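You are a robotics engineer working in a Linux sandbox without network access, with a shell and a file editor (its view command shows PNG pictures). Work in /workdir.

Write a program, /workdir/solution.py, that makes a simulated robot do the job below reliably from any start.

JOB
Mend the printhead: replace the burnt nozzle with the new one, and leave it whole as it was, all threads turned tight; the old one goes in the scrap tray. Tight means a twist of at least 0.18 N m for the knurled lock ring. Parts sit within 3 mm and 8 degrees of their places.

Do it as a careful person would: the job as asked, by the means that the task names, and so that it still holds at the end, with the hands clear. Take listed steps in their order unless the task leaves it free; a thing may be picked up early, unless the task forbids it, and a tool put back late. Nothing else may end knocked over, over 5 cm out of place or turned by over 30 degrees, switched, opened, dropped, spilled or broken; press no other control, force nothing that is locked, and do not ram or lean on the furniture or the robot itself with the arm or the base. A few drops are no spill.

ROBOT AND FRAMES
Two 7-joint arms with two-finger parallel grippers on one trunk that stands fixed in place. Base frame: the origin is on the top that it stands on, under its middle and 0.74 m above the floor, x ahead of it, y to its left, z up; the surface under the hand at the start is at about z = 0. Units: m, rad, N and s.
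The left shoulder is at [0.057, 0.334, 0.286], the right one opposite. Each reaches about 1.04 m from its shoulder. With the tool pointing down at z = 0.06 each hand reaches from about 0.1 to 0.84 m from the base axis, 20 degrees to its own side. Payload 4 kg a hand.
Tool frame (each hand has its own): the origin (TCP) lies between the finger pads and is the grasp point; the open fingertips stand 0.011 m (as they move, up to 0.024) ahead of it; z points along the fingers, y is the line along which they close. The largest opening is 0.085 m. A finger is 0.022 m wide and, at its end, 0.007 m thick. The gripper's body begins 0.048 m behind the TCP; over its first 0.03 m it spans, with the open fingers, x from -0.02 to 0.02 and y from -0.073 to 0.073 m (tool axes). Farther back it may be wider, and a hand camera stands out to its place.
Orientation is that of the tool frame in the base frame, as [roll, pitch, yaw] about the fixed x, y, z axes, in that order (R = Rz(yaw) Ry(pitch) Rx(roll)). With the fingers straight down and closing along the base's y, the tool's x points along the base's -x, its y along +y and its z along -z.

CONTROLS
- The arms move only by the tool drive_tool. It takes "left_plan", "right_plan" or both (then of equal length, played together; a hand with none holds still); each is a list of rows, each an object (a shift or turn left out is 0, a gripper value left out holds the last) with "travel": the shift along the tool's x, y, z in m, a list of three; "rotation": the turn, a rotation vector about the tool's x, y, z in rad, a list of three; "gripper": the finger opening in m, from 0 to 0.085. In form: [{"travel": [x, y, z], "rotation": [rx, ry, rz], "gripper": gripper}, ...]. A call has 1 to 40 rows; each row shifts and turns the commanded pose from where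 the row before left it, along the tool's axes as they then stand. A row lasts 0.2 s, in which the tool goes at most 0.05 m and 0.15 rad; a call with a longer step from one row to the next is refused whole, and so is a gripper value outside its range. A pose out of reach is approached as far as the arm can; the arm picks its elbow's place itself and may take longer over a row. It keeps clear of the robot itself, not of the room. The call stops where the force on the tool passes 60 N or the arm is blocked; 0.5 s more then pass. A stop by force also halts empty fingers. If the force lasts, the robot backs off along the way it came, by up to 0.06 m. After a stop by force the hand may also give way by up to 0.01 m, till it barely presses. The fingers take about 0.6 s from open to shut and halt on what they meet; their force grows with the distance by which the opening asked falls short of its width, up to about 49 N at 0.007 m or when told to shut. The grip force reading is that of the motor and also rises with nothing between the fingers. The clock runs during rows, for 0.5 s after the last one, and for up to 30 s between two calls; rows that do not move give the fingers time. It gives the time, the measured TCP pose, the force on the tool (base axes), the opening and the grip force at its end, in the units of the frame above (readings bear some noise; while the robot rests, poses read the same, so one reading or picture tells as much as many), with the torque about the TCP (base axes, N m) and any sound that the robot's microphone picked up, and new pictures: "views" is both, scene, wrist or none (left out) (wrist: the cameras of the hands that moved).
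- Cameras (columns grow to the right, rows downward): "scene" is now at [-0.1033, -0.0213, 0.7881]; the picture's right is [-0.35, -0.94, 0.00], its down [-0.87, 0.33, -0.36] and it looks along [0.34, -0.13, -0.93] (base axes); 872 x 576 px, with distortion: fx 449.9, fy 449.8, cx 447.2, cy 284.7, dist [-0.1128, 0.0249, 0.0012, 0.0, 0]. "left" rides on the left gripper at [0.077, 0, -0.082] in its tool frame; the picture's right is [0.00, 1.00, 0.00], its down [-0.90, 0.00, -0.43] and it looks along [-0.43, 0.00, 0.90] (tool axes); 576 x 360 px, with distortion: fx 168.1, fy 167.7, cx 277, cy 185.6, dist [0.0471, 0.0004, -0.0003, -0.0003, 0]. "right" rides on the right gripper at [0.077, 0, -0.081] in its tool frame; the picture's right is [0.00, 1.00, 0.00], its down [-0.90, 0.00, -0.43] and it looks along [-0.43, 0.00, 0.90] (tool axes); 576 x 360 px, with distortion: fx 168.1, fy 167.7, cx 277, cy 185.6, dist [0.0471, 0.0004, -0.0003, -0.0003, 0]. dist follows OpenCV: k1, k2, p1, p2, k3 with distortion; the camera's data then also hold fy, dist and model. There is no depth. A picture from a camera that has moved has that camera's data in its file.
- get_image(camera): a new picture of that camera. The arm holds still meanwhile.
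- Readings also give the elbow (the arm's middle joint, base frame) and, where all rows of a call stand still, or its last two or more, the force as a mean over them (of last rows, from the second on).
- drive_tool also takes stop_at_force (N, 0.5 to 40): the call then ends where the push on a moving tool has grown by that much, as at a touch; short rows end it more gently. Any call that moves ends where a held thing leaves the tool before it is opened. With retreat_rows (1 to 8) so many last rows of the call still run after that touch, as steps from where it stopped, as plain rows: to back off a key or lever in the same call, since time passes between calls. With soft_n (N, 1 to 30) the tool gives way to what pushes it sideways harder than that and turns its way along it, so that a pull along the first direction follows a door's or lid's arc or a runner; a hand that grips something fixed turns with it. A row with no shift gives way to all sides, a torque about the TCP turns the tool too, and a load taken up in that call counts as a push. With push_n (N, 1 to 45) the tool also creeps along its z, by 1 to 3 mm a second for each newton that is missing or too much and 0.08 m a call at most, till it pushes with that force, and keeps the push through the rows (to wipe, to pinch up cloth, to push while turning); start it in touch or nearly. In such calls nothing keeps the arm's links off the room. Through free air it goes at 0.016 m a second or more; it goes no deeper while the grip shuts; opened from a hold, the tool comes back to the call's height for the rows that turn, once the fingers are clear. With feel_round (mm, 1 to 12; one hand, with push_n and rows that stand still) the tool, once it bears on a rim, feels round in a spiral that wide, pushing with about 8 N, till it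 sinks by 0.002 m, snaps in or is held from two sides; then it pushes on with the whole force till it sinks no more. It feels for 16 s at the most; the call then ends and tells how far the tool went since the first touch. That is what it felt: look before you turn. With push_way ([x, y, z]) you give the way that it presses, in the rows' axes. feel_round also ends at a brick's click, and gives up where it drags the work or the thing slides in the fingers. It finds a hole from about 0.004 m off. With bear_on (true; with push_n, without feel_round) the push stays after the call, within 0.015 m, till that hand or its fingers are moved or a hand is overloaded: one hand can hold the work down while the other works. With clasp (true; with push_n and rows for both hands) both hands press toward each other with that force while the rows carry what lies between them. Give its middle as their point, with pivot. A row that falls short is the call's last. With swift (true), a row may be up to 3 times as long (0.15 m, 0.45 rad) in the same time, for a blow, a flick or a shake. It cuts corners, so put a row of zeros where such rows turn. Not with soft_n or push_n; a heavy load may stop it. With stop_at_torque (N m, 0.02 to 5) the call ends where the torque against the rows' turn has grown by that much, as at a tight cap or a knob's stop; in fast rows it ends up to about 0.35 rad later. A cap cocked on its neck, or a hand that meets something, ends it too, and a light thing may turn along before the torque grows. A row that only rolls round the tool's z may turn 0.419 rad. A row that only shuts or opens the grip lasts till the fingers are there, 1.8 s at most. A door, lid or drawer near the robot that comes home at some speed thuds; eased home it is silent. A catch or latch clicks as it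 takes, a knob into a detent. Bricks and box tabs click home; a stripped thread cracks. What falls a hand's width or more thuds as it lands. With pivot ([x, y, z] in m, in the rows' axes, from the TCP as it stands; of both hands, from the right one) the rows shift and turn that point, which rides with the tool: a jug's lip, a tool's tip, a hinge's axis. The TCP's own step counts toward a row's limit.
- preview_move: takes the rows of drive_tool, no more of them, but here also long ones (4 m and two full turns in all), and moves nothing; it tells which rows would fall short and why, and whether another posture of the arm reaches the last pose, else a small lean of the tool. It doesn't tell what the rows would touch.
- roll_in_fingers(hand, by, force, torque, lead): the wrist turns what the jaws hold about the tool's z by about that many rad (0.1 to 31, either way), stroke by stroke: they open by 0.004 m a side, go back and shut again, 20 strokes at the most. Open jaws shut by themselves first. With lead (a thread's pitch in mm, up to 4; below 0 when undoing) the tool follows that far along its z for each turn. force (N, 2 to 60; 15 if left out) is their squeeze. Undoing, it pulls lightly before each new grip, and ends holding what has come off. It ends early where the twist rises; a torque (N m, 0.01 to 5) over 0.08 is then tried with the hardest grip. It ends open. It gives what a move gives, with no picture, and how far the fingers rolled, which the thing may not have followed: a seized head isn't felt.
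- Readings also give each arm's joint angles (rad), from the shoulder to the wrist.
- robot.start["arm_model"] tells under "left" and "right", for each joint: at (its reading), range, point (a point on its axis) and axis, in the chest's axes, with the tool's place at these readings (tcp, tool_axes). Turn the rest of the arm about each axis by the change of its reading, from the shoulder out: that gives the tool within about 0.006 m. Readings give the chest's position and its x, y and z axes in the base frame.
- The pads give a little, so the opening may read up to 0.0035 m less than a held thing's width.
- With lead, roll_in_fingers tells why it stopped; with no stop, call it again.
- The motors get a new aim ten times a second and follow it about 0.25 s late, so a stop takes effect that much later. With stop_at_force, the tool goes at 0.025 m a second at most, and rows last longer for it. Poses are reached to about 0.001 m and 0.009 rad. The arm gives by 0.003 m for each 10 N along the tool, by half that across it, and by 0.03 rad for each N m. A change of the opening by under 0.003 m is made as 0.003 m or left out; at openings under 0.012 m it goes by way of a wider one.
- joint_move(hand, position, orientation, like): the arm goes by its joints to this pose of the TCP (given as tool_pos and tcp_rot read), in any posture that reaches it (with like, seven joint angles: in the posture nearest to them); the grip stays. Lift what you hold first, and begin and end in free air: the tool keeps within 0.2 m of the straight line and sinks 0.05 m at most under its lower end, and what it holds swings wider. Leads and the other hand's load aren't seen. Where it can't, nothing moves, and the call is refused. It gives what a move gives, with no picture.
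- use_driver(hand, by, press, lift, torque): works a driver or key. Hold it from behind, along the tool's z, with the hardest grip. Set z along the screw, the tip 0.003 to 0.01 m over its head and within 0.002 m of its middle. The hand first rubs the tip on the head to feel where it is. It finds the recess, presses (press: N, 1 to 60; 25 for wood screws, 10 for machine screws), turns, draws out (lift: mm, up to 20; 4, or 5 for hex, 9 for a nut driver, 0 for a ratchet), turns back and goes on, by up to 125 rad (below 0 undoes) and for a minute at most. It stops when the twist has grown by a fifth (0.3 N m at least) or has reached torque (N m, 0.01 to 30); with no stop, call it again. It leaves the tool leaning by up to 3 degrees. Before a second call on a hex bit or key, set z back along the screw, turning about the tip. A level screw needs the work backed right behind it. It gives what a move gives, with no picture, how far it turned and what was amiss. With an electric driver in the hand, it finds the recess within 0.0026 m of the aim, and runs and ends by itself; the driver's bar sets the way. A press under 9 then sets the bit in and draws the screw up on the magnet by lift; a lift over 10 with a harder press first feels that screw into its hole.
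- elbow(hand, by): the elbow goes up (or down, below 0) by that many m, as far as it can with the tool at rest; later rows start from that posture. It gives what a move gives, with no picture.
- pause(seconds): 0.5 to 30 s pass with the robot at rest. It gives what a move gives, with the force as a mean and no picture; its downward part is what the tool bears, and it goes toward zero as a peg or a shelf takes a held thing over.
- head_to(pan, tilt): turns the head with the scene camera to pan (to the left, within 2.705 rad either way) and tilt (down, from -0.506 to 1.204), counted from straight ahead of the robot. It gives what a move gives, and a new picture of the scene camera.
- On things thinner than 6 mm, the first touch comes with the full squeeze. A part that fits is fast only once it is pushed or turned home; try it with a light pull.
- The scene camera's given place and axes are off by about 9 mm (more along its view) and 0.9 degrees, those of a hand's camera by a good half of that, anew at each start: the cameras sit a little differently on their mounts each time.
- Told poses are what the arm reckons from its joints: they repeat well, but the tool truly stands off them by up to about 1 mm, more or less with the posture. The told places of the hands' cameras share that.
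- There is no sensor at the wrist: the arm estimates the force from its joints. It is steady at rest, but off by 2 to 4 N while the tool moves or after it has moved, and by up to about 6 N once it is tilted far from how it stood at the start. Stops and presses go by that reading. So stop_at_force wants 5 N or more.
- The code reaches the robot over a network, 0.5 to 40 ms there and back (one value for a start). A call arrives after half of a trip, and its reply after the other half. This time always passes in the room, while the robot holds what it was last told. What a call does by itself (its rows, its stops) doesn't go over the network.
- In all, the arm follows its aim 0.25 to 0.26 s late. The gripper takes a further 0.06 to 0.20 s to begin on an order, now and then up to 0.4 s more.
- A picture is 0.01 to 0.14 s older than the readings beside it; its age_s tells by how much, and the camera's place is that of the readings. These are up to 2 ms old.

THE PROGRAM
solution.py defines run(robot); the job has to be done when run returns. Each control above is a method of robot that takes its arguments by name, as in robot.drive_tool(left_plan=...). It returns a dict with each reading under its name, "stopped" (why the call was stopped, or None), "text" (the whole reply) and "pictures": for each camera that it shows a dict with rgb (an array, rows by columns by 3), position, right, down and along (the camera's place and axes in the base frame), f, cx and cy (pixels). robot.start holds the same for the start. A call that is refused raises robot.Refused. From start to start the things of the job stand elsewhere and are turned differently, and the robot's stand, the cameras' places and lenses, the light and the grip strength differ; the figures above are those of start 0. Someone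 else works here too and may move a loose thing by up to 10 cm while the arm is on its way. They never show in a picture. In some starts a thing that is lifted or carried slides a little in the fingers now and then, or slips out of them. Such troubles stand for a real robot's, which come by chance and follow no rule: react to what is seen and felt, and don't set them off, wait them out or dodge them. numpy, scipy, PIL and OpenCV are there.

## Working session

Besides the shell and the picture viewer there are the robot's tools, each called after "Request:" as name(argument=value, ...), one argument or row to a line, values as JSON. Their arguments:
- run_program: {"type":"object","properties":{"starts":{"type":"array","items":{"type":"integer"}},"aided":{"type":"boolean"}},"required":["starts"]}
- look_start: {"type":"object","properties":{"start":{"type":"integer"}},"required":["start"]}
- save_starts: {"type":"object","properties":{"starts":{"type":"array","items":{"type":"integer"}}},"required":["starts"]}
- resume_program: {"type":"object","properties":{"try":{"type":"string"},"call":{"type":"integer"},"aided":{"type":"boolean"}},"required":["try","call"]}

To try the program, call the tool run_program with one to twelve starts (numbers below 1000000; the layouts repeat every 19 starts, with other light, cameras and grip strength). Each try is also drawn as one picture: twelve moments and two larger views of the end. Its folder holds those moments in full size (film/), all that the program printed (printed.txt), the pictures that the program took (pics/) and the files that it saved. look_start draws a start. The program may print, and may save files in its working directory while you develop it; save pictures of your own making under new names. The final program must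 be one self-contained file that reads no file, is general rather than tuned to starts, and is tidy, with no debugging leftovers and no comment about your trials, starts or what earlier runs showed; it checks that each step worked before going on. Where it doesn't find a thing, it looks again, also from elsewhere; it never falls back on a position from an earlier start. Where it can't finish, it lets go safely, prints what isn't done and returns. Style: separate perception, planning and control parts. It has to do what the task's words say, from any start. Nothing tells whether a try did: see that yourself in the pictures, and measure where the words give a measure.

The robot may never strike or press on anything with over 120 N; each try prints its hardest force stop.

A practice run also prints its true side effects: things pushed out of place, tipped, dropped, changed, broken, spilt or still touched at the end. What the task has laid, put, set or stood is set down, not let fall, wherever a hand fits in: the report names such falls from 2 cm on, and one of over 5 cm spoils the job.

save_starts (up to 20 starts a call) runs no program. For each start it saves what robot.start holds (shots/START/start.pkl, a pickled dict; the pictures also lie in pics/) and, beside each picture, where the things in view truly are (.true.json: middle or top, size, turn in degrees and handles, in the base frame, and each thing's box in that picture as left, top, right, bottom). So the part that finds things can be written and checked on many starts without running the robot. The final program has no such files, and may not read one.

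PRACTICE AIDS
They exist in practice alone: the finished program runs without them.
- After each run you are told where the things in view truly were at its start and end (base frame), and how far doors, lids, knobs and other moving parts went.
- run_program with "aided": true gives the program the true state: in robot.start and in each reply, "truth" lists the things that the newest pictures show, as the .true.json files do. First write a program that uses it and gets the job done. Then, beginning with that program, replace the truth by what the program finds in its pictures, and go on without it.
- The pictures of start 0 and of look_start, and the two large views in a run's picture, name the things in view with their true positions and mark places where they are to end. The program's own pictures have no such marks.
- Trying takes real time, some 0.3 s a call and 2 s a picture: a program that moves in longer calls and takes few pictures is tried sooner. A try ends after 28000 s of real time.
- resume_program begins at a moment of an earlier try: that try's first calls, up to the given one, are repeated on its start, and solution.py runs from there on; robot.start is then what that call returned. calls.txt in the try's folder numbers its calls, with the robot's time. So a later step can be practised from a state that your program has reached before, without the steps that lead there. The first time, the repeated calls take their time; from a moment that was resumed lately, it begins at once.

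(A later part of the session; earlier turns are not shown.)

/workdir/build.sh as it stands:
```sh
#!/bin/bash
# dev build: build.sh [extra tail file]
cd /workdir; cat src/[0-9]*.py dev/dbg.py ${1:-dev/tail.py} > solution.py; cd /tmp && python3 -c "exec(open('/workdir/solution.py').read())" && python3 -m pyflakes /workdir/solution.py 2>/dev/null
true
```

```bash
cd /workdir && cat src/40_control.py src/60_job.py
```

```text
# ============================================================================
# Control
# ============================================================================


class Rig:
    """The robot, with its newest readings."""

    def __init__(self, robot):
        self.robot, self.readings = robot, robot.start
        self.sounds = []
        self.hands = {name: Hand(self, name) for name in HANDS}

    def call(self, control, **arguments):
        try:
            reply = getattr(self.robot, control)(**arguments)
        except self.robot.Refused as refusal:
            raise Trouble(f"{control} was refused: {refusal}") from refusal
        if "left_tool_pos" in reply:
            self.readings = reply
        self.sounds += [line for line in reply["text"].splitlines() if line.startswith("heard")]
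        return reply

    def heard(self, sound):
        return any(sound in line for line in self.sounds)

    def look(self, pan):
        return Picture(self.call("head_to", pan=pan, tilt=1.2)["pictures"]["scene"])

    def other(self, hand):
        return next(h for h in self.hands.values() if h is not hand)


class Hand:
    """One arm with its gripper. `aim` is the pose that it was last told."""

    def __init__(self, rig, name):
        self.rig, self.name = rig, name
        self.arm = ArmModel(rig.readings["arm_model"][name], rig.readings["chest position"])
        self.aim = self.pose
        self.mount = Pose(np.zeros(3))

    def look(self):
        picture = Picture(self.rig.call("get_image", camera=self.name)["pictures"][self.name])
        picture.camera = picture.camera.remounted(self.mount)
        return picture

    def _reading(self, key):
        return self.rig.readings[f"{self.name}_{key}"]

    @property
    def pose(self):
        return Pose(np.array(self._reading("tool_pos")),
                    Rotation.from_euler("xyz", self._reading("tcp_rot")).as_matrix())

    @property
    def force(self):
        return np.array(self._reading("contact_force"))

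    @property
    def opening(self):
        return self._reading("grip_width")

    @property
    def angles(self):
        return np.array(self._reading("joint angles"))

    @property
    def twist(self):
        return self.arm.twist(self.aim)

    @property
    def at_rest(self):
        return norm(self.pose.p - self.arm.rest.p) < 0.01

    def _rows(self, poses, step):
        rows, here = [], self.aim
        for pose in poses:
            for there in straight(here, pose, step, 0.14):
                rows.append(({"travel": (here.R.T @ (there.p - here.p)).tolist(),
                              "rotation": turn_vector(here.R.T @ there.R).tolist()}, there))
                here = there
        return rows

    def _drive(self, rows, **options):
        return self.rig.call("drive_tool", **{f"{self.name}_plan": rows}, **options)

    def follow(self, poses, step=0.04, **options):
        """Drive through the poses. Returns why the move ended early, or None."""
        rows = self._rows(poses, step)
        for first in range(0, len(rows), 40):
            batch = rows[first:first + 40]
            reply = self._drive([row for row, _ in batch], **options)
            short = "out of reach" in reply["text"]
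            if reply["stopped"] or short:
                self.aim = self.pose
                return reply["stopped"] or "out of reach"
            self.aim = batch[-1][1]
        return None

    def move(self, poses, step=0.04):
        """Drive through free air."""
        stopped = self.follow(poses, step)
        if stopped:
            raise Trouble(f"the {self.name} hand did not get there: {stopped}")

    def settle(self, goal):
        """Go to a pose nearby, taking out on the way what the arm falls short of its aim."""
        if norm(goal.p - self.aim.p) > 0.008:
            self.move([goal.shifted(0.004 * unit(self.aim.p - goal.p))], 0.015)
        self.aim = Pose(self.pose.p, self.aim.R)
        self.move([goal], 0.004)

    def withdraw(self, distance):
        """Go straight back with empty fingers, which may still be taken for holding something."""
        goal = self.aim.shifted(-distance * self.aim.axis)
        if self.follow([goal], 0.015):
            self.follow([goal], 0.015)

    def feel(self, shift, force=6.0, step=0.004):
        """Shift till something is touched. Returns whether it was."""
        stopped = self.follow([self.aim.shifted(shift)], step, stop_at_force=force)
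        if stopped == "out of reach":
            raise Trouble(f"the {self.name} hand is at the end of its reach")
        return stopped is not None

    def press(self, direction, force, rows=5, **options):
        """Push with a steady force from where the tool is."""
        way = (self.pose.R.T @ direction).tolist()
        reply = self._drive([{}] * rows, push_n=force, push_way=way, **options)
        self.aim = self.pose
        return reply

    def jump(self, goal):
        """Go by the joints to the pose, in the posture that the plans use."""
        self.rig.call("joint_move", hand=self.name, position=goal.p.tolist(),
                      orientation=Rotation.from_matrix(goal.R).as_euler("xyz").tolist(),
                      like=self.arm.posture(goal).tolist())
        self.aim = goal if norm(self.pose.p - goal.p) < 0.003 else self.pose

    def raise_elbow(self):
        elbow = self.arm.solve([self.pose])[1][0]
        if norm(elbow - np.array(self._reading("elbow"))) > 0.06:
            self.rig.call("elbow", hand=self.name, by=0.3)

    def set_opening(self, opening):
        if abs(opening - self.opening) > 0.003:
            self._drive([{"gripper": float(np.clip(opening, 0.0, 0.085))}])

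    def roll(self, angle, **options):
        """Turn what is between the fingers. Returns the robot's report."""
        reply = self.rig.call("roll_in_fingers", hand=self.name, by=angle, **options)
        self.aim = self.pose
        return reply


# ============================================================================
# The job
# ============================================================================

PITCH = 1.0              # of the lock ring's thread, mm
THREAD = 0.003           # the ring comes off this far above its seat
TORQUE = 0.4             # N m, well over what counts as tight
STRADDLE = 0.024         # the opening at which the fingers pass the nozzle and meet the duct's top
ATTEMPTS = 8


class Job(Handler):
    """The steps. Each sets out from what is known of the parts, so that it can be tried again."""

    def __init__(self, robot):
        super().__init__(robot)
        self.ring_turn = 0.0    # how far the ring has been screwed on since it came off

    def is_on(self, part):
        """Whether the part is on the printhead. The burnt nozzle hardly shows there, and is felt for instead."""
        if not self.was_on(part) or part in self.unsure and part is not BURNT:
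            self.locate(part)
        return self.was_on(part)

    def was_on(self, part):
        return part in self.bench.parts and self.bench.is_mounted(self.bench.parts[part])

    def seat_goals(self, part, hand):
        return spins(self.seat(part, hand), 1 if part is DUCT else 24)

    def find_new_nozzle(self):
        self.locate(NEW)

    def take_duct_off(self):
        if self.is_on(DUCT):
            self.take(DUCT, partial(self.spot_goals, DUCT))
            self.set_aside()

    def ring_tool(self, hand, twist):
        return hand.arm.outward(self.seat(RING, hand).p + UP * (THREAD + RING.reach + tips_ahead(RING.width)), twist)

    def working_hand(self, room):
        """A hand for which room(hand) is above zero. The shoulder farther from the printhead leaves the arm freer."""
        able = [hand for hand in self.hands if room(hand).min() > 0.001]
        if not able:
            raise Trouble("no hand has room to work over the printhead")
        return max(able, key=lambda hand: norm((hand.arm.shoulder - self.axes[hand])[:2]))

    def turn_ring(self, way, **options):
        """Roll the ring on (1) or off (-1) till the robot tells of a stop. Returns the hand and that stop."""
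        hand = self.working_hand(lambda hand: self.grasp_planner(hand, RING).room(
            [self.ring_tool(hand, twist) for twist in np.linspace(-2.4, 2.4, 17)]))
        first = self.ring_tool(hand, 2.0 * way)
        self.reach_round(hand, RING, first)
        for _ in range(9):
            reply = hand.roll(4.0 * way, lead=PITCH * way, **options)
            self.ring_turn += reply["fingers rolled"]
            if reply["stopped"]:
                return hand, reply["stopped"]
            if hand.opening < RING.width:
                raise Trouble(f"the fingers are not on the {RING.name}")
            hand.move([self.ring_tool(hand, twist) for twist in np.linspace(hand.twist, 2.0 * way, 9)])
            hand.settle(first)
        raise Trouble(f"the {RING.name} turns without end")

    def take_ring_off(self):
        if self.is_on(RING):
            hand, stop = self.turn_ring(-1, force=30)
            load = Load(hand, RING, Pose(vec(0, 0, RING.reach + tips_ahead(RING.width)), FINGERS_DOWN))
            if "come off" not in stop or not load.held:
                raise Trouble(f"the {RING.name} didn't come off: {stop}")
            self.ring_turn = 0.0
            self.lift(load, RING.depth - THREAD)
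            self.set_aside()

    def scrap_burnt_nozzle(self):
        if not self.is_on(BURNT) and self.bench.is_in_tray(BURNT, self.bench.parts[BURNT]):
            return
        self.take(BURNT, lambda hand: self.bench.tray_goals())
        hand = self.load.hand
        for _ in range(3):
            goal, tray = self.hover(self.bench.tray_goals(), 0.035), self.bench.fixtures[TRAY]
            self.note_fixtures([hand.look()], [TRAY])
            if norm(self.bench.fixtures[TRAY].p - tray.p) < 0.008:
                break
        self.lower(goal, 0.03)
        if self.load.height_over(goal) > 0.008:
            raise Trouble(f"the {BURNT.name} met something over the {TRAY.name}")
        self.let_go()
        if not self.bench.is_in_tray(BURNT, self.locate(BURNT)):
            raise Trouble(f"the {BURNT.name} doesn't lie in the {TRAY.name}")

    def put_on(self, part, slack):
        """Take the part and lower it onto the printhead, to within `slack` of its seat."""
        self.take(part, partial(self.seat_goals, part))
        hand = self.load.hand
        goal = self.hover(self.seat_goals(part, hand), part.depth + 0.008)
        self.lower(goal, part.depth)
        for search in ({}, {"feel_round": 4}):
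            if self.load.height_over(goal) > slack:
                hand.press(-UP, 10, **search)
                self.check_held()
                log('FELT', search, np.round((self.load.pose.p - goal.p) * 1000, 1))  #DBG
        if self.load.height_over(goal) > slack:
            raise Trouble(f"the {part.name} doesn't go down to its seat")
        self.let_go()
        self.confirm_seat(hand, part)

    def confirm_seat(self, hand, part):
        self.check_place(hand, part, self.seat(part, hand), 0.005)
        self.bench.parts[part] = self.bench.seat(part)
        self.unsure.discard(part)

    def put_new_nozzle_in(self):
        if not self.is_on(NEW):
            self.put_on(NEW, 0.005)

    def screw_ring_on(self):
        if not self.is_on(RING):
            self.ring_turn = 0.0
            self.put_on(RING, THREAD + 0.003)
        hand, stop = self.turn_ring(1, force=15, torque=TORQUE)
        hand.withdraw(APPROACH)
        log('TIGHT', stop, self.ring_turn)  #DBG
        if "torque asked for" not in stop:
            raise Trouble(f"the {RING.name} isn't tight: {stop}")
        self.confirm_seat(hand, RING)
        if self.ring_turn < 0.7 * 2 * np.pi * THREAD * 1000 / PITCH:
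            self.take_ring_off()
            raise Trouble(f"the {RING.name} jammed before the end of its thread")

    def press_tool(self, hand):
        """The pose in which the fingertips stand on the duct's top, on either side of the nozzle."""
        return hand.arm.outward(self.axes[hand] + UP * (DUCT_TOP + tips_ahead(STRADDLE)))

    def put_duct_on(self):
        if not self.is_on(DUCT):
            self.rig.sounds.clear()
            self.put_on(DUCT, 0.005)
        hand = self.working_hand(lambda hand: self.planner(hand, STRADDLE, but=DUCT).room([self.press_tool(hand)]))
        self.unsure.add(DUCT)
        self.travel(hand, self.press_tool(hand).shifted(0.025 * UP))
        hand.set_opening(STRADDLE)
        hand.settle(self.press_tool(hand).shifted(0.008 * UP))
        hand.feel(-0.012 * UP, 8, 0.003)
        hand.press(-UP, 45, rows=8)
        hand.withdraw(APPROACH)
        if not self.rig.heard("snap"):
            raise Trouble(f"the {DUCT.name} didn't snap home")
        self.confirm_seat(hand, DUCT)

    def clear_hands(self):
        for hand in self.hands:
            self.park(hand)

    def attempt(self, step):
        """Do a step, setting things right and trying again after each trouble."""
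        for tries in range(ATTEMPTS):
            try:
                if tries:
                    self.recover()
                    self.locate_loose_parts()
                return step()
            except Trouble as trouble:
                print(f"Trouble: {trouble}.")
                log('TROUBLE', trouble)  #DBG
                if self.attempted:
                    self.shunned.append(self.attempted)
        raise Trouble("it failed too often")

    def give_up(self):
        """Leave nothing in the fingers, and take the hands clear."""
        for step in (self.recover, self.unload, self.clear_hands):
            with contextlib.suppress(Trouble):
                step()


def run(robot):
    job = Job(robot)
    steps = [("find the printhead", job.survey),
             ("find the new nozzle", job.find_new_nozzle),
             ("take the fan duct off", job.take_duct_off),
             ("unscrew the lock ring", job.take_ring_off),
             ("put the burnt nozzle in the scrap tray", job.scrap_burnt_nozzle),
             ("put the new nozzle in", job.put_new_nozzle_in),
             ("screw the lock ring tight", job.screw_ring_on),
             ("press the fan duct home", job.put_duct_on),
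             ("take the hands clear", job.clear_hands)]
    for index, (_, step) in enumerate(steps):
        log('STEP', _)  #DBG
        try:
            job.attempt(step)
        except Trouble:
            job.give_up()
            print("Not done: " + "; ".join(name for name, _ in steps[index:]) + ".")
            return
    print("Done.")
```

```bash
cd /workdir && cat src/50_handling.py dev/dbg.py
```

```text
# ============================================================================
# Handling: finding, taking and placing parts
# ============================================================================


@dataclass
class Load:
    """A part in a hand, with its pose in the tool frame."""
    hand: Hand
    part: Part
    hold: Pose

    @property
    def pose(self):
        return self.hand.pose @ self.hold

    def tool_for(self, pose):
        return pose @ self.hold.inverse()

    def height_over(self, pose):
        return self.pose.p[2] - pose.p[2]

    @property
    def held(self):
        return abs(self.hand.opening - self.part.width) < 0.0035


class Handler:
    """Puts perception, planning and control together."""

    def __init__(self, robot):
        self.rig, self.bench = Rig(robot), Bench()
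        self.hands = list(self.rig.hands.values())
        self.axes = {}          # the printhead's axis, as each hand reckons it
        self.load = None
        self.unsure = set()     # parts that may not be where they were last known
        self.witnesses = {}     # the part that has just been located, and the hands that have looked at it
        self.marks_turn = None  # of the duct's marks as they were at first
        self.attempted = None   # the pose that a hand last set out for
        self.shunned = []       # such poses that led to trouble

    # ---- Moving about ----

    def planner(self, hand, opening=None, but=None, load=None):
        obstacles = [TABLE] + self.bench.obstacles(but) + self.rig.other(hand).arm.resting_bodies()
        return Planner(hand.arm, obstacles, hand.opening if opening is None else opening, load, self.shunned)

    def grasp_planner(self, hand, part):
        """For the fingers both open and shut round the part."""
        return self.planner(hand, part.width + PLAY, but=part, load=hand_spheres(part.width))

    def try_travel(self, hand, goal, margin=0.015):
        """Go to a pose, if there is a clear way."""
        if goal is not hand.arm.rest:
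            self.park(self.rig.other(hand))
        self.attempted = goal
        carried = self.load and self.load.hand is hand
        spheres = load_spheres(self.load.part, self.load.hold) if carried else None
        path = self.planner(hand, load=spheres).path(hand.aim, goal, margin)
        if path is None:
            log('NOPATH', hand.name, *[(np.round(q.p, 3).tolist(), np.round(hand.arm.posture(q), 2).tolist()) for q in (hand.aim, goal)])  #DBG
            return False
        hand.move(path)
        hand.raise_elbow()
        return True

    def travel(self, hand, goal, margin=0.015):
        if not self.try_travel(hand, goal, margin):
            raise Trouble(f"there is no clear way for the {hand.name} hand")

    def park(self, hand):
        if not hand.at_rest:
            self.travel(hand, hand.arm.rest)

    def seat(self, part, hand):
        return Pose(self.axes[hand] + UP * part.seat)

    # ---- Looking ----

    def overviews(self):
        """Pictures of the table: from the head, then from the hands."""
        for hand in self.hands:
            self.park(hand)
        for pan in (0.0, 0.7, -0.7):
            yield self.rig.look(pan)
        for hand in self.hands:
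            for x, y, twist in itertools.product((0.3,), (0.25, 0.0, -0.15), (-1.5, 1.5)):
                pose = hand.arm.outward(vec(x, y * np.sign(hand.arm.shoulder[1]), 0.31), twist)
                if self.planner(hand).room([pose])[0] > 0.02:
                    self.travel(hand, pose)
                    yield hand.look()

    def survey(self):
        """Find the printhead and what stands round it, and calibrate the hands' cameras on it."""
        for hand in self.hands:
            hand.jump(hand.arm.rest)
            hand.set_opening(0.06)
        fixtures = self.bench.fixtures
        for picture in self.overviews():
            head = fixtures.get(PRINTHEAD) or find_fixture(PRINTHEAD, [picture], vec(0.35, 0, 0), 0.35)
            if head:
                fixtures[PRINTHEAD] = head
                self.bench.overview = self.bench.overview or picture
                self.note_fixtures([picture])
            if all(fixture in fixtures for fixture in (PRINTHEAD, TRAY, LEAFLET)):
                break
        for fixture in (PRINTHEAD, TRAY):
            if fixture not in fixtures:
                raise Trouble(f"the {fixture.name} was not found")
        self.bench.parts[DUCT] = self.bench.seat(DUCT)
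        pictures = [picture for hand in self.hands for picture in self.calibrate_camera(hand)]
        fixtures[PRINTHEAD] = Pose(np.mean(list(self.axes.values()), 0), fixtures[PRINTHEAD].R)
        self.bench.parts.update({part: self.bench.seat(part) for part in (DUCT, RING, BURNT)})
        self.note_fixtures(pictures)

    def note_fixtures(self, pictures, which=(TRAY, HOLDER, LEAFLET)):
        """Bring the places of the loose fixtures up to date."""
        fixtures = self.bench.fixtures
        for fixture in which:
            known = fixtures.get(fixture)
            around, reach = (known.p, 0.12) if known else (fixtures[PRINTHEAD].p, 0.4)
            fixtures.update({fixture: pose for pose in [find_fixture(fixture, pictures, around, reach)] if pose})

    def calibrate_camera(self, hand):
        """Look at the duct's marks from all round. That gives the camera's mount and the printhead's axis."""
        duct = self.bench.parts[DUCT]
        high = viewpoints(self.planner(hand), duct.apply(UP * DUCT.length), 1, ahead=0.11, margin=0.04)
        if not high:
            raise Trouble(f"the {hand.name} hand can't get over the printhead")
        self.travel(hand, high[0], margin=0.04)
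        pictures = [hand.look()]
        head = find_fixture(PRINTHEAD, pictures, duct.p, 0.05, agreement=0.45)
        if not head:
            raise Trouble(f"the {hand.name} camera doesn't show the printhead")
        self.bench.fixtures[PRINTHEAD] = head
        self.bench.parts[DUCT] = duct = self.bench.seat(DUCT)
        self.note_fixtures(pictures, [LEAFLET])
        for pose in viewpoints(self.planner(hand), duct.apply(UP * DUCT.length), 4, ahead=0.05):
            self.travel(hand, pose)
            pictures.append(hand.look())
        cameras, pixels = [], []
        for picture in pictures:
            marks = find_marks(picture, fit_outline(DUCT, [picture], duct, SLIDE, 0.02).pose.shifted(UP * DUCT.length))
            if marks:
                cameras.append(picture.camera)
                pixels.append(picture.camera.project(marks.p))
                self.marks_turn = marks.R
        if len(cameras) < 3:
            raise Trouble(f"the {hand.name} camera doesn't show the fan duct's marks")
        hand.mount, self.axes[hand], error = calibrate(cameras, pixels, duct.p)
        log('CALIB', hand.name, len(cameras), np.round(hand.mount.p * 1000, 1), np.round(turn_vector(hand.mount.R) * 1000, 1), 'axis', np.round(self.axes[hand] * 1000, 1), 'err', round(error * 1000, 2))  #DBG
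        if error > 0.001:
            raise Trouble(f"the {hand.name} camera's pictures don't agree with one another")
        for picture in pictures:
            picture.camera = picture.camera.remounted(hand.mount)
        return pictures

    def locate(self, part, hands=None):
        """The part's pose: it is looked for where it was last, then wherever its colour shows."""
        known = self.bench.parts.get(part)
        found = known and self.inspect(part, known.apply(part.middle), hands or self.hands)
        if not found:
            found = next(filter(None, (self.inspect(part, place, self.hands) for place in self.likely_places(part))), None)
        if not found:
            raise Trouble(f"the {part.name} was not found")
        pose, hand, picture = found
        if part.bores and known and known.stance == pose.stance == LYING and known.axis @ pose.axis < -0.7:
            pose = pose @ part.reversal     # from the side its ends look much alike
        if part is DUCT and known and pose.tilt < 0.1:
            pose = with_duct_turn(picture, pose, known, self.marks_turn)
        self.bench.parts[part] = pose
        self.witnesses = {part: {hand, *self.witnesses.get(part, ())}}
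        self.unsure.discard(part)
        debug_pose(part, pose)  #DBG
        return pose

    def locate_loose_parts(self):
        """Bring up to date all parts that lie about."""
        for part, pose in list(self.bench.parts.items()):
            if not self.bench.is_mounted(pose) and not self.bench.is_in_tray(part, pose):
                with contextlib.suppress(Trouble):
                    self.locate(part)

    def likely_places(self, part):
        tried = []
        for picture in self.overviews():
            for pixel in blobs(self.bench.without_lookalikes(picture, part), part)[:6]:
                place = picture.camera.onto_level(pixel, part.middle[2])
                if norm(place - self.bench.fixtures[PRINTHEAD].p) < 0.6 and all(norm(place - t) > 0.03 for t in tried):
                    tried.append(place)
                    yield place

    def look_round(self, part, place, hands):
        """The hand that can best look at a place from several sides, and its pictures."""
        place = self.bench.surface_over(place, part)
        ahead = max(0.035 + part.length / 2, 0.072 - place[2])
        options = [(hand, viewpoints(self.planner(hand, 0.06), place, 3, ahead)) for hand in hands]
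        hand, views = max(options, key=lambda option: sum(0.5 - pose.axis[2] for pose in option[1])
                          - 0.3 * norm(option[0].pose.p - place))
        twists = [abs(hand.arm.twist(view) - hand.twist) for view in views]
        pictures = []
        for view in views[::-1] if views and twists[-1] < twists[0] else views:
            if self.try_travel(hand, view):
                hand.set_opening(0.06)
                pictures.append(hand.look())
            else:
                self.shunned.append(view)
        self.note_fixtures(pictures, [f for f in (TRAY, HOLDER) if pictures and f in self.bench.fixtures
                                      and norm(self.bench.fixtures[f].p - place) < 0.15])
        return hand, [self.bench.without_lookalikes(picture, part) for picture in pictures]

    def inspect(self, part, place, hands, again=2):
        """Look for the part at a place and round it. Returns its pose, the hand that saw it and a picture."""
        hand, pictures = self.look_round(part, place, hands)
        for point in meeting_points(part, pictures, place)[:3]:
            sighting = find_pose(part, pictures, point)
            if sighting.agreement > 0.4 and norm(point - place) > 0.025 and again:
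                self.bench.parts[part] = sighting.pose
                return self.inspect(part, point, self.hands, again - 1)
            if sighting.agreement > 0.55:
                return sighting.pose, hand, pictures[-1]
        return None

    def check_place(self, hand, part, pose, slack):
        """Make sure that the hand's camera shows the part in this pose."""
        picture = self.bench.without_lookalikes(hand.look(), part)
        sighting = fit_outline(part, [picture], pose, SLIDE, 0.004)
        aside = np.cross(sighting.pose.p - pose.p, unit(pose.apply(part.middle) - picture.camera.pose.p))
        log('   check', part.name, round(sighting.agreement, 2), round(norm(aside) * 1000, 1))  #DBG
        if sighting.agreement < 0.3 or norm(aside) > slack:
            raise Trouble(f"the {part.name} isn't where it should be")

    # ---- Taking and placing ----

    def plan_grasp(self, part, goals):
        """The hand that takes the part and its grasp, or None. A hand that is at work already is preferred."""
        pose = self.bench.parts[part]
        plans = [(*choose_grasp(self.grasp_planner(hand, part), part, pose, goals(hand)), hand) for hand in self.hands]
        _, grasp, hand = min(plans, key=lambda plan: plan[0] + 0.15 * plan[2].at_rest)
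        log('GRASP', part.name, [(p[2].name, round(float(p[0]), 2)) for p in plans], grasp and (np.round(grasp.p * 1000), round(math.degrees(angle_between(grasp.axis, -UP)))))  #DBG
        return grasp and (hand, grasp)

    def plan_move(self, part, goals):
        """The hand, its grasp, and the pose to set the part down in first if it lies badly for its goals."""
        pose, stop = self.bench.parts[part], None
        plan = part.is_ready(pose) and self.plan_grasp(part, goals)
        if not plan:
            stop = first_stop(part, pose, self.bench.stops(part),
                              [(self.grasp_planner(hand, part), goals(hand)) for hand in self.hands])
            plan = stop and self.plan_grasp(part, lambda hand: spins(stop))
        return (*plan, stop) if plan else (None, None, None)

    def sweep(self, part):
        """Push a part that no hand can take to a freer place."""
        pose, self.witnesses = self.bench.parts[part], {}
        self.unsure.add(part)
        plans = [(*choose_sweep(self.planner(hand, 0.0, but=part), part, pose), hand) for hand in self.hands]
        _, first, last, hand = min(plans, key=lambda plan: plan[0])
        if not first or self.bench.is_mounted(pose):
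            raise Trouble(f"no hand can take the {part.name} where it is")
        log('SWEEP', part.name, hand.name, np.round(first.p, 3), np.round(last.p, 3), np.round(first.axis, 2))  #DBG
        hand.set_opening(0.0)
        self.travel(hand, first.shifted(HEADROOM * UP))
        self.approach(hand, part, first)
        hand.feel(last.p - first.p, 8)
        hand.move([hand.aim.shifted(HEADROOM * UP)], 0.015)
        self.locate(part)

    def reach_round(self, hand, part, tool):
        """Bring the open fingers round the part."""
        self.witnesses = {}
        self.unsure.add(part)
        hand.set_opening(part.width + PLAY)
        self.travel(hand, tool.shifted(-APPROACH * tool.axis))
        self.approach(hand, part, tool)

    @staticmethod
    def approach(hand, part, tool):
        """Go the last stretch towards a part, ready to stop at a touch."""
        hand.settle(hand.aim.shifted(0.004 * unit(tool.p - hand.aim.p)))
        if hand.feel(tool.p - hand.aim.p, 9) and norm(hand.pose.p - tool.p) > 0.002:
            raise Trouble(f"the fingers met something on their way to the {part.name}")

    def grip(self, hand, part, pose):
        """Shut the fingers on the part; if they come down on its flange, then a little higher."""
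        for rise in (0.0, 0.002, 0.004):
            hand.set_opening(part.width - 0.012)
            load = Load(hand, part, settled_hold(hand.pose, part, pose.shifted(rise * pose.axis)))
            if load.held:
                return load
            on_flange = part.width < hand.opening < 2 * part.radius + 0.003
            hand.set_opening(part.width + PLAY)
            if not on_flange:
                break
            hand.settle(hand.aim.shifted(0.002 * pose.axis))
        if part is BURNT:
            del self.bench.parts[part]
        raise Trouble(f"the fingers didn't shut on the {part.name}")

    def take(self, part, goals):
        """Grip the part so that it can go to one of goals(hand), and lift it clear."""
        for _ in range(12):
            hand, grasp, stop = self.plan_move(part, goals)
            pose = self.bench.parts[part]
            if not hand:
                self.sweep(part)
                continue
            if self.bench.is_mounted(pose):
                pose = Pose(self.axes[hand] + UP * pose.p[2], pose.R)
                self.reach_round(hand, part, pose @ grasp)
                self.lift(self.grip(hand, part, pose), part.depth + 0.004)
            elif hand in self.witnesses.get(part, ()):
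                self.reach_round(hand, part, pose @ grasp)
                self.check_place(hand, part, pose, 0.003)
                self.lift(self.grip(hand, part, pose), 0.03)
            else:
                self.locate(part, [hand])
                self.witnesses[part].add(hand)
                continue
            if not stop:
                return
            self.set_down(spins(stop))
            self.locate(part)
        raise Trouble(f"the {part.name} can't be brought to lie well")

    def lift(self, load, height):
        self.load = load
        self.bench.parts.pop(load.part, None)
        start = load.hand.aim
        load.hand.move(straight(start, start.shifted(0.012 * UP), 0.002) + [start.shifted(height * UP)], 0.01)
        self.check_held()

    def check_held(self):
        if not self.load.held:
            raise Trouble(f"the {self.load.part.name} has left the fingers")

    def hover(self, goals, height):
        """Carry the load over the easiest of the goals. Returns that goal."""
        hand, part = self.load.hand, self.load.part
        cost, goal = choose_goal(self.grasp_planner(hand, part), self.load.hold, goals)
        if not np.isfinite(cost):
            raise Trouble(f"the {hand.name} hand can't put the {part.name} down there")
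        self.travel(hand, self.load.tool_for(goal).shifted(height * UP))
        self.check_held()
        return goal

    def lower(self, goal, height):
        """Lower the load from over its goal till it touches."""
        load = self.load
        load.hand.look()  #DBG
        load.hand.settle(load.tool_for(goal).shifted(height * UP))
        load.hand.feel(-(height + 0.008) * UP, 8, 0.003)
        self.check_held()
        log('LOWERED', load.part.name, np.round((load.pose.p - goal.p) * 1000, 1))  #DBG

    def let_go(self):
        load, self.load = self.load, None
        self.bench.parts[load.part] = load.pose
        load.hand.set_opening(load.part.width + PLAY)
        load.hand.withdraw(APPROACH)

    def spot_goals(self, part, hand):
        """Upright poses at the best free place that the hand reaches well from above."""
        planner = self.grasp_planner(hand, part)
        for spot in self.bench.spots(part):
            poses = [hand.arm.outward(spot + UP * height, twist) for height in (0.05, 0.1) for twist in (-1, 0, 1)]
            if planner.room(poses).min() > 0.015 and not planner.mishaps(poses[1]):
                return spins(part.resting(spot))
        return []

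    def set_down(self, goals):
        """Put the load on the table. It touches early if it has slid down in the fingers."""
        part, goal = self.load.part, self.hover(goals, 0.036)
        self.lower(goal, 0.028)
        if self.load.height_over(goal) > max(part.length - part.reach, 0.015):
            raise Trouble(f"the {part.name} met something over the table")
        self.let_go()

    def set_aside(self):
        """Put the load on a free place: upright, if it is held so that it can stand."""
        hand, part = self.load.hand, self.load.part
        for goals in [self.spot_goals(part, hand), *map(spins, self.bench.stops(part))]:
            if np.isfinite(choose_goal(self.grasp_planner(hand, part), self.load.hold, goals)[0]):
                return self.set_down(goals)
        raise Trouble(f"there is no free place for the {part.name}")

    def unload(self):
        """Put the load down on whatever lies beneath it."""
        if self.load:
            self.load.hand.feel(-self.load.hand.pose.p[2] * UP, 8)
            self.let_go()

    def recover(self):
        """After a trouble: nothing stays in the fingers, and they stand free."""
        load, self.witnesses = self.load, {}
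        if load and load.held:
            over_seat = norm((load.pose.p - self.bench.fixtures[PRINTHEAD].p)[:2]) < 0.02
            load.hand.move([load.hand.aim.shifted(UP * (load.part.depth if over_seat else 0.02))], 0.01)
            self.set_aside()
            return
        if load:
            self.load = None
            over_seat = self.bench.is_mounted(load.pose)
            self.bench.parts[load.part] = self.bench.seat(load.part) if over_seat else load.part.resting(load.pose.p)
        for hand in self.hands:
            if hand.pose.p[2] < 0.15:
                hand.withdraw(APPROACH)


import pickle as _pk, traceback as _tb
_LOG=open('log.txt','w')
_S={'n':0,'pics':0,'truth':{},'rig':None,'handler':None}
def log(*a):
    print(*a,file=_LOG,flush=True)
def _short(v):
    return ' '.join(f'{x:.4f}' for x in v)
_NAMES={'new nozzle':'new nozzle','burnt nozzle':'burnt nozzle','lock ring':'knurled lock ring','fan duct':'fan duct'}
def _truth(r):
    for t in r.get('truth') or []:
        if 'centre' in t: _S['truth'][t['name']]=dict(t,n=_S['n'])
def debug_pose(part,pose,tag='LOCATED'):
    t=_S['truth'].get(_NAMES[part.name]); c=pose.apply(UP*part.length/2)
    log(tag,part.name,_short(c),'tilt',round(math.degrees(pose.tilt),1),'head',round(math.degrees(math.atan2(pose.axis[1],pose.axis[0]))),
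        *(('| true',t['centre'],t['tilt'],t['yaw'],'age',_S['n']-t['n'],'err',np.round((c-t['centre'])*1000,1)) if t else ()))
_orig_call=Rig.call
def _call(rig, control, **kw):
    r=_orig_call(rig,control,**kw); _S['n']+=1; _truth(r)
    for cam,d in (r.get('pictures') or {}).items():
        d=dict(d); d['reading']={k:v for k,v in rig.readings.items() if k not in('pictures','truth')}; d['truth']=r.get('truth'); d['cam']=cam
        if cam in rig.hands: d['mount']=(rig.hands[cam].mount.p,rig.hands[cam].mount.R)
        where=[f.name for f in _tb.extract_stack() if f.name not in('_call','look','<listcomp>','<genexpr>','call')][-1]
        ld=_S['handler'] and _S['handler'].load
        if ld: d['hold']=(ld.part.name,ld.hold.p,ld.hold.R)
        d['rgb']=cv2.imencode('.png',d['rgb'])[1].tobytes()
        _pk.dump(d,open(f"{_S['n']:03d}_{where}.pkl",'wb'))
    if control=='roll_in_fingers' and not _S.get('keys'): _S['keys']=1; log('KEYS',[k for k in r if not k.startswith(('left','right'))])
    if control in ('get_image',): log(f"  #{_S['n']} picture {kw['camera']} {where}"); return r
    extra=[l for l in r['text'].split('\n') if not l.startswith(('left_','right_','chest','head','time','left joints','right joints'))]
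    h=kw.get('hand') or ('left' if 'left_plan' in kw else 'right' if 'right_plan' in kw else None)
    opts={k:(np.round(v,3).tolist() if not isinstance(v,(str,bool)) else v) for k,v in kw.items() if not k.endswith('_plan') and k not in('hand','like','orientation','position')}
    if h and h+'_tool_pos' in r:
        ld=_S['handler'] and _S['handler'].load; held=''
        t=ld and _S['truth'].get(_NAMES[ld.part.name])
        if t and t['n']==_S['n']:
            tool=ld.hand.pose; held=f"HOLDERR {np.round((tool.inverse().apply(t['centre'])-ld.hold.apply(UP*ld.part.length/2))*1000,1)} tilt {t['tilt']}/{math.degrees(ld.pose.tilt):.0f}"
        log(f"  #{_S['n']} {r['time']} {control[:5]} {h[0]} n{len(kw.get(h+'_plan',[]))} {opts or ''} p {_short(r[h+'_tool_pos'])} r {r[h+'_tcp_rot']} F {r[h+'_contact_force']} w {r[h+'_grip_width']} g {r[h+'_grasp_force']} q7 {r[h+'_joint angles'][6]}",held, str([e.replace('the force on the tool changed by as much as was asked','TOUCH').split('; the commanded')[0] for e in extra])[:300] if extra else '')
    return r
Rig.call=_call
_orig_init=Handler.__init__
def _init(self,robot):
    _truth(robot.start); _orig_init(self,robot); _S['handler']=self
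Handler.__init__=_init
def debug_fixtures(bench):
    for f,n in ((TRAY,'scrap tray'),(HOLDER,'nozzle holder'),(LEAFLET,'printhead leaflet'),(PRINTHEAD,'fan duct')):
        q=bench.fixtures.get(f); t=_S['truth'].get(n)
        if q and t:
            c=np.array(t['centre'])
            if f is LEAFLET: c=c+about_z(math.radians(t['yaw']))@vec(0,-0.094,0)
            log('FIXTURE',n,np.round((q.p-c)[:2]*1000,1),round(math.degrees(wrap((math.atan2(q.R[1,0],q.R[0,0])-math.radians(t['yaw']))*2)/2)))
        else: log('FIXTURE',n,bool(q),bool(t))
```

```bash
cd /workdir && ./build.sh dev/tail_drop.py && cat dev/t_plan.py | head -60 && cat dev/S dev/T
```

```text
exec(open('/workdir/dev/world.py').read())
for n in range(19):
    arms,b,T=world(n); del b.parts[DUCT],b.parts[RING]
    out=[]; t0=time.time()
    for h in HANDS:
        gp=planner(arms,b,h,BURNT.width+PLAY,BURNT,hand_spheres(BURNT.width))
        c,g=choose_grasp(gp,BURNT,b.parts[BURNT],b.tray_goals())
        out.append(f"{h} {c:.2f} {g and round(math.degrees(angle_between(g.axis,-UP)))}")
    t1=time.time(); B=b.parts.pop(BURNT)
    for h in HANDS:
        gp=planner(arms,b,h,NEW.width+PLAY,NEW,hand_spheres(NEW.width))
        c,g=choose_grasp(gp,NEW,b.parts[NEW],spins(B))
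        ok=g and planner(arms,b,h,NEW.width+PLAY).path(arms[h].rest,(b.parts[NEW]@g).shifted(-APPROACH*(b.parts[NEW]@g).axis)) is not None
        out.append(f"| new {h} {c:.2f} {g and round(math.degrees(angle_between(g.axis,-UP)))} {ok}")
    print(n,*out,round(t1-t0,1),round(time.time()-t1,1))
#!/bin/bash
# S run [starts]: summary of the logs
cd /workdir; r=$1; shift
for d in $( [ $# -gt 0 ] && for s in $@; do echo runs/${r}_start$s; done || ls -d runs/${r}_start*); do echo "== $d"; grep -E "${P:-^(TROUBLE|NOPATH|FELT|Traceback|.*Error)}" $d/log.txt | cut -c1-${W:-190}; done
#!/bin/bash
# T run start from to: terse story
sed -n "/$3/,/$4/p" /workdir/runs/$1_start$2/log.txt | grep -E "${P:-^(TROUBLE|LOCATED|GRASP|LOWERED|FELT|SWEEP|DROP|NOPATH|   check)}" | sed -E "s/array\(|\)\)|[(),']//g; s/ +/ /g; s/([0-9]\.[0-9]{3})[0-9]/\1/g; s/(burnt|new) nozzle |lock ring |fan duct //; s/ \| true.*\] ([0-9]+) [-0-9.]+ age ([0-9]+) err/ T\1 a\2/; s/ a[0-9]{2,} \[.*//; s/^LOCATED/L/; s/^GRASP/G/" | cut -c1-${W:-130} | head -${N:-60}
```

Request:
run_program(
  starts=[57,61,63,64,66,68],
  aided=true,
)

```text
start 57: the program ran to its end; ended at 1099 s after 441 calls; force stops 0; side effects: none; picture: runs/027_start57/film.png
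truly, at the start (base frame, m): new nozzle middle [0.158, 0.051, 0.023], turned -156.0 degrees; knurled lock ring middle [0.29, 0.065, 0.094], turned -90.0 degrees; fan duct middle [0.29, 0.065, 0.087], turned -90.0 degrees; burnt nozzle middle [0.29, 0.065, 0.097], turned -90.0 degrees; scrap tray top [0.29, -0.175, 0.004], turned -90.0 degrees; nozzle holder middle [0.27, 0.255, 0.014], turned -90.0 degrees; scrap tray middle [0.29, -0.175, 0.013], turned -90.0 degrees; printhead leaflet middle [0.622, -0.008, 0.133], turned -90.0 degrees
truly, at the end (base frame, m): new nozzle middle [0.158, 0.051, 0.023], turned -156.0 degrees; knurled lock ring middle [0.391, 0.185, 0.007], turned -138.0 degrees; fan duct middle [0.435, -0.03, 0.021], turned -75.0 degrees; burnt nozzle middle [0.303, -0.106, 0.008], turned -55.0 degrees; scrap tray top [0.289, -0.18, 0.004], turned -92.0 degrees; nozzle holder middle [0.27, 0.255, 0.014], turned -90.0 degrees; scrap tray middle [0.289, -0.18, 0.013], turned -92.0 degrees
Trouble: the burnt nozzle has left the fingers.
Trouble: no hand can take the burnt nozzle where it is.
Trouble: no hand can take the burnt nozzle where it is.
Trouble: no hand can take the burnt nozzle where it is.
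Trouble: no hand can take the burnt nozzle where it is.
Trouble: no hand can take the burnt nozzle where it is.
Trouble: no hand can take the burnt nozzle where it is.
Trouble: no hand can take the burnt nozzle where it is.
Not done: put the burnt nozzle in the scrap tray; put the new nozzle in; screw the lock ring tight; press the fan duct home; take the hands clear.

start 61: the program ran to its end; ended at 2297 s after 889 calls; force stops 0; side effects: none; picture: runs/027_start61/film.png
truly, at the start (base frame, m): new nozzle middle [0.281, -0.077, 0.023], turned -176.0 degrees; knurled lock ring middle [0.24, 0.065, 0.094], turned -90.0 degrees; fan duct middle [0.24, 0.065, 0.087], turned -90.0 degrees; burnt nozzle middle [0.24, 0.065, 0.097], turned -90.0 degrees; scrap tray top [0.24, -0.175, 0.004], turned -90.0 degrees; printhead leaflet middle [0.489, -0.027, 0.133], turned -82.0 degrees; nozzle holder middle [0.22, 0.255, 0.014], turned -90.0 degrees; scrap tray middle [0.24, -0.175, 0.013], turned -90.0 degrees
truly, at the end (base frame, m): new nozzle middle [0.24, 0.065, 0.097], turned 132.0 degrees; knurled lock ring middle [0.24, 0.065, 0.094], turned 110.0 degrees; fan duct middle [0.24, 0.065, 0.087], turned -90.0 degrees; burnt nozzle middle [0.22, -0.168, 0.012], turned 168.0 degrees; scrap tray top [0.243, -0.175, 0.004], turned -92.0 degrees; nozzle holder middle [0.22, 0.255, 0.014], turned -90.0 degrees; scrap tray middle [0.243, -0.175, 0.013], turned -92.0 degrees; printhead leaflet middle [0.489, -0.027, 0.133], turned -82.0 degrees
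Trouble: the fan duct has left the fingers.
Trouble: the burnt nozzle has left the fingers.
Trouble: the burnt nozzle has left the fingers.
Trouble: the new nozzle has left the fingers.
Trouble: the new nozzle has left the fingers.
Trouble: the left hand did not get there: stopped in row 6 (left hand): the held thing left the tool; the commanded pose is now the measured one.
Trouble: the right hand did not get there: stopped in row 6 (right hand): the held thing left the tool; the commanded pose is now the measured one.
Trouble: the lock ring has left the fingers.
Trouble: the left hand did not get there: stopped in row 18 (left hand): the held thing left the tool; the commanded pose is now the measured one.
Done.

start 63: the program ran to its end; ended at 1305 s after 591 calls; force stops 0; side effects: none; picture: runs/027_start63/film.png
truly, at the start (base frame, m): new nozzle middle [0.249, 0.063, 0.023], turned -51.0 degrees; knurled lock ring middle [0.29, -0.035, 0.094], turned -90.0 degrees; fan duct middle [0.29, -0.035, 0.087], turned -90.0 degrees; burnt nozzle middle [0.29, -0.035, 0.097], turned -90.0 degrees; scrap tray top [0.29, -0.275, 0.004], turned -90.0 degrees; printhead leaflet middle [0.52, -0.037, 0.133], turned -105.0 degrees; scrap tray middle [0.29, -0.275, 0.013], turned -90.0 degrees; nozzle holder middle [0.27, 0.155, 0.014], turned -90.0 degrees
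truly, at the end (base frame, m): new nozzle middle [0.29, -0.035, 0.097], turned -61.0 degrees; knurled lock ring middle [0.29, -0.035, 0.094], turned -27.0 degrees; fan duct middle [0.29, -0.035, 0.087], turned -88.0 degrees; burnt nozzle middle [0.299, -0.28, 0.012], turned -130.0 degrees; scrap tray top [0.291, -0.275, 0.004], turned -91.0 degrees; scrap tray middle [0.291, -0.275, 0.013], turned -91.0 degrees; nozzle holder middle [0.27, 0.155, 0.014], turned -90.0 degrees
Trouble: the lock ring has left the fingers.
Trouble: the burnt nozzle has left the fingers.
Trouble: the burnt nozzle has left the fingers.
Trouble: the new nozzle has left the fingers.
Trouble: the new nozzle has left the fingers.
Trouble: the left hand can't put the new nozzle down there.
Trouble: the fan duct has left the fingers.
Done.

start 64: the program ran to its end; ended at 1765 s after 725 calls; force stops 0; side effects: none; picture: runs/027_start64/film.png
truly, at the start (base frame, m): new nozzle middle [0.205, 0.293, 0.023], turned -159.0 degrees; fan duct middle [0.19, 0.015, 0.087], turned -90.0 degrees; burnt nozzle middle [0.19, 0.015, 0.097], turned -90.0 degrees; scrap tray top [0.19, -0.225, 0.004], turned -90.0 degrees; printhead leaflet middle [0.448, -0.069, 0.133], turned -90.0 degrees; scrap tray middle [0.19, -0.225, 0.013], turned -90.0 degrees; nozzle holder middle [0.17, 0.205, 0.014], turned -90.0 degrees
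truly, at the end (base frame, m): new nozzle middle [0.071, -0.016, 0.008], turned -127.0 degrees; knurled lock ring middle [0.291, 0.056, 0.007], turned -147.0 degrees; fan duct middle [0.27, -0.104, 0.021], turned -120.0 degrees; burnt nozzle middle [0.189, -0.225, 0.012], turned 7.0 degrees; scrap tray top [0.19, -0.225, 0.004], turned -90.0 degrees; scrap tray middle [0.19, -0.225, 0.013], turned -90.0 degrees; printhead leaflet middle [0.448, -0.069, 0.133], turned -90.0 degrees; nozzle holder middle [0.17, 0.205, 0.014], turned -90.0 degrees
Trouble: the burnt nozzle has left the fingers.
Trouble: the burnt nozzle has left the fingers.
Trouble: the new nozzle has left the fingers.
Trouble: the new nozzle has left the fingers.
Trouble: the new nozzle has left the fingers.
Trouble: the left hand did not get there: stopped in row 8 (left hand): the held thing left the tool; the commanded pose is now the measured one.
Trouble: the left hand did not get there: stopped in row 36 (left hand): the held thing left the tool; the commanded pose is now the measured one.
Trouble: no hand can take the new nozzle where it is.
Trouble: no hand can take the new nozzle where it is.
Trouble: no hand can take the new nozzle where it is.
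Not done: put the new nozzle in; screw the lock ring tight; press the fan duct home; take the hands clear.

start 66: the program ran to its end; ended at 1186 s after 480 calls; force stops 0; side effects: none; picture: runs/027_start66/film.png
truly, at the start (base frame, m): new nozzle middle [0.165, 0.196, 0.023], turned 133.0 degrees; fan duct middle [0.34, 0.115, 0.087], turned -90.0 degrees; burnt nozzle middle [0.34, 0.115, 0.097], turned -90.0 degrees; scrap tray top [0.34, -0.125, 0.004], turned -90.0 degrees; printhead leaflet middle [0.538, 0.143, 0.133], turned -96.0 degrees; scrap tray middle [0.34, -0.125, 0.013], turned -90.0 degrees; nozzle holder middle [0.32, 0.305, 0.014], turned -90.0 degrees
truly, at the end (base frame, m): new nozzle middle [0.34, 0.115, 0.097], turned 142.0 degrees; knurled lock ring middle [0.34, 0.115, 0.094], turned -139.0 degrees; fan duct middle [0.34, 0.115, 0.087], turned -89.0 degrees; burnt nozzle middle [0.349, -0.138, 0.012], turned 74.0 degrees; scrap tray top [0.34, -0.125, 0.004], turned -90.0 degrees; nozzle holder middle [0.32, 0.305, 0.014], turned -90.0 degrees; printhead leaflet middle [0.539, 0.143, 0.133], turned -96.0 degrees; scrap tray middle [0.34, -0.125, 0.013], turned -90.0 degrees
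Trouble: the lock ring has left the fingers.
Trouble: the burnt nozzle has left the fingers.
Trouble: the burnt nozzle has left the fingers.
Trouble: the new nozzle has left the fingers.
Trouble: the new nozzle has left the fingers.
Done.

start 68: the program ran to its end; ended at 1137 s after 464 calls; force stops 0; side effects: none; picture: runs/027_start68/film.png
truly, at the start (base frame, m): new nozzle middle [0.075, 0.063, 0.023], turned -150.0 degrees; fan duct middle [0.19, -0.085, 0.087], turned -90.0 degrees; burnt nozzle middle [0.19, -0.085, 0.097], turned -90.0 degrees; scrap tray top [0.19, -0.325, 0.004], turned -90.0 degrees; printhead leaflet middle [0.482, -0.082, 0.133], turned -92.0 degrees
truly, at the end (base frame, m): new nozzle middle [0.19, -0.085, 0.097], turned 88.0 degrees; knurled lock ring middle [0.19, -0.085, 0.094], turned -143.0 degrees; fan duct middle [0.19, -0.085, 0.087], turned -89.0 degrees; burnt nozzle middle [0.198, -0.314, 0.012], turned -147.0 degrees; scrap tray top [0.19, -0.325, 0.004], turned -90.0 degrees; scrap tray middle [0.19, -0.325, 0.013], turned -90.0 degrees; printhead leaflet middle [0.482, -0.082, 0.133], turned -92.0 degrees
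Trouble: the burnt nozzle has left the fingers.
Trouble: the burnt nozzle has left the fingers.
Trouble: the new nozzle has left the fingers.
Trouble: the new nozzle has left the fingers.
Done.
```

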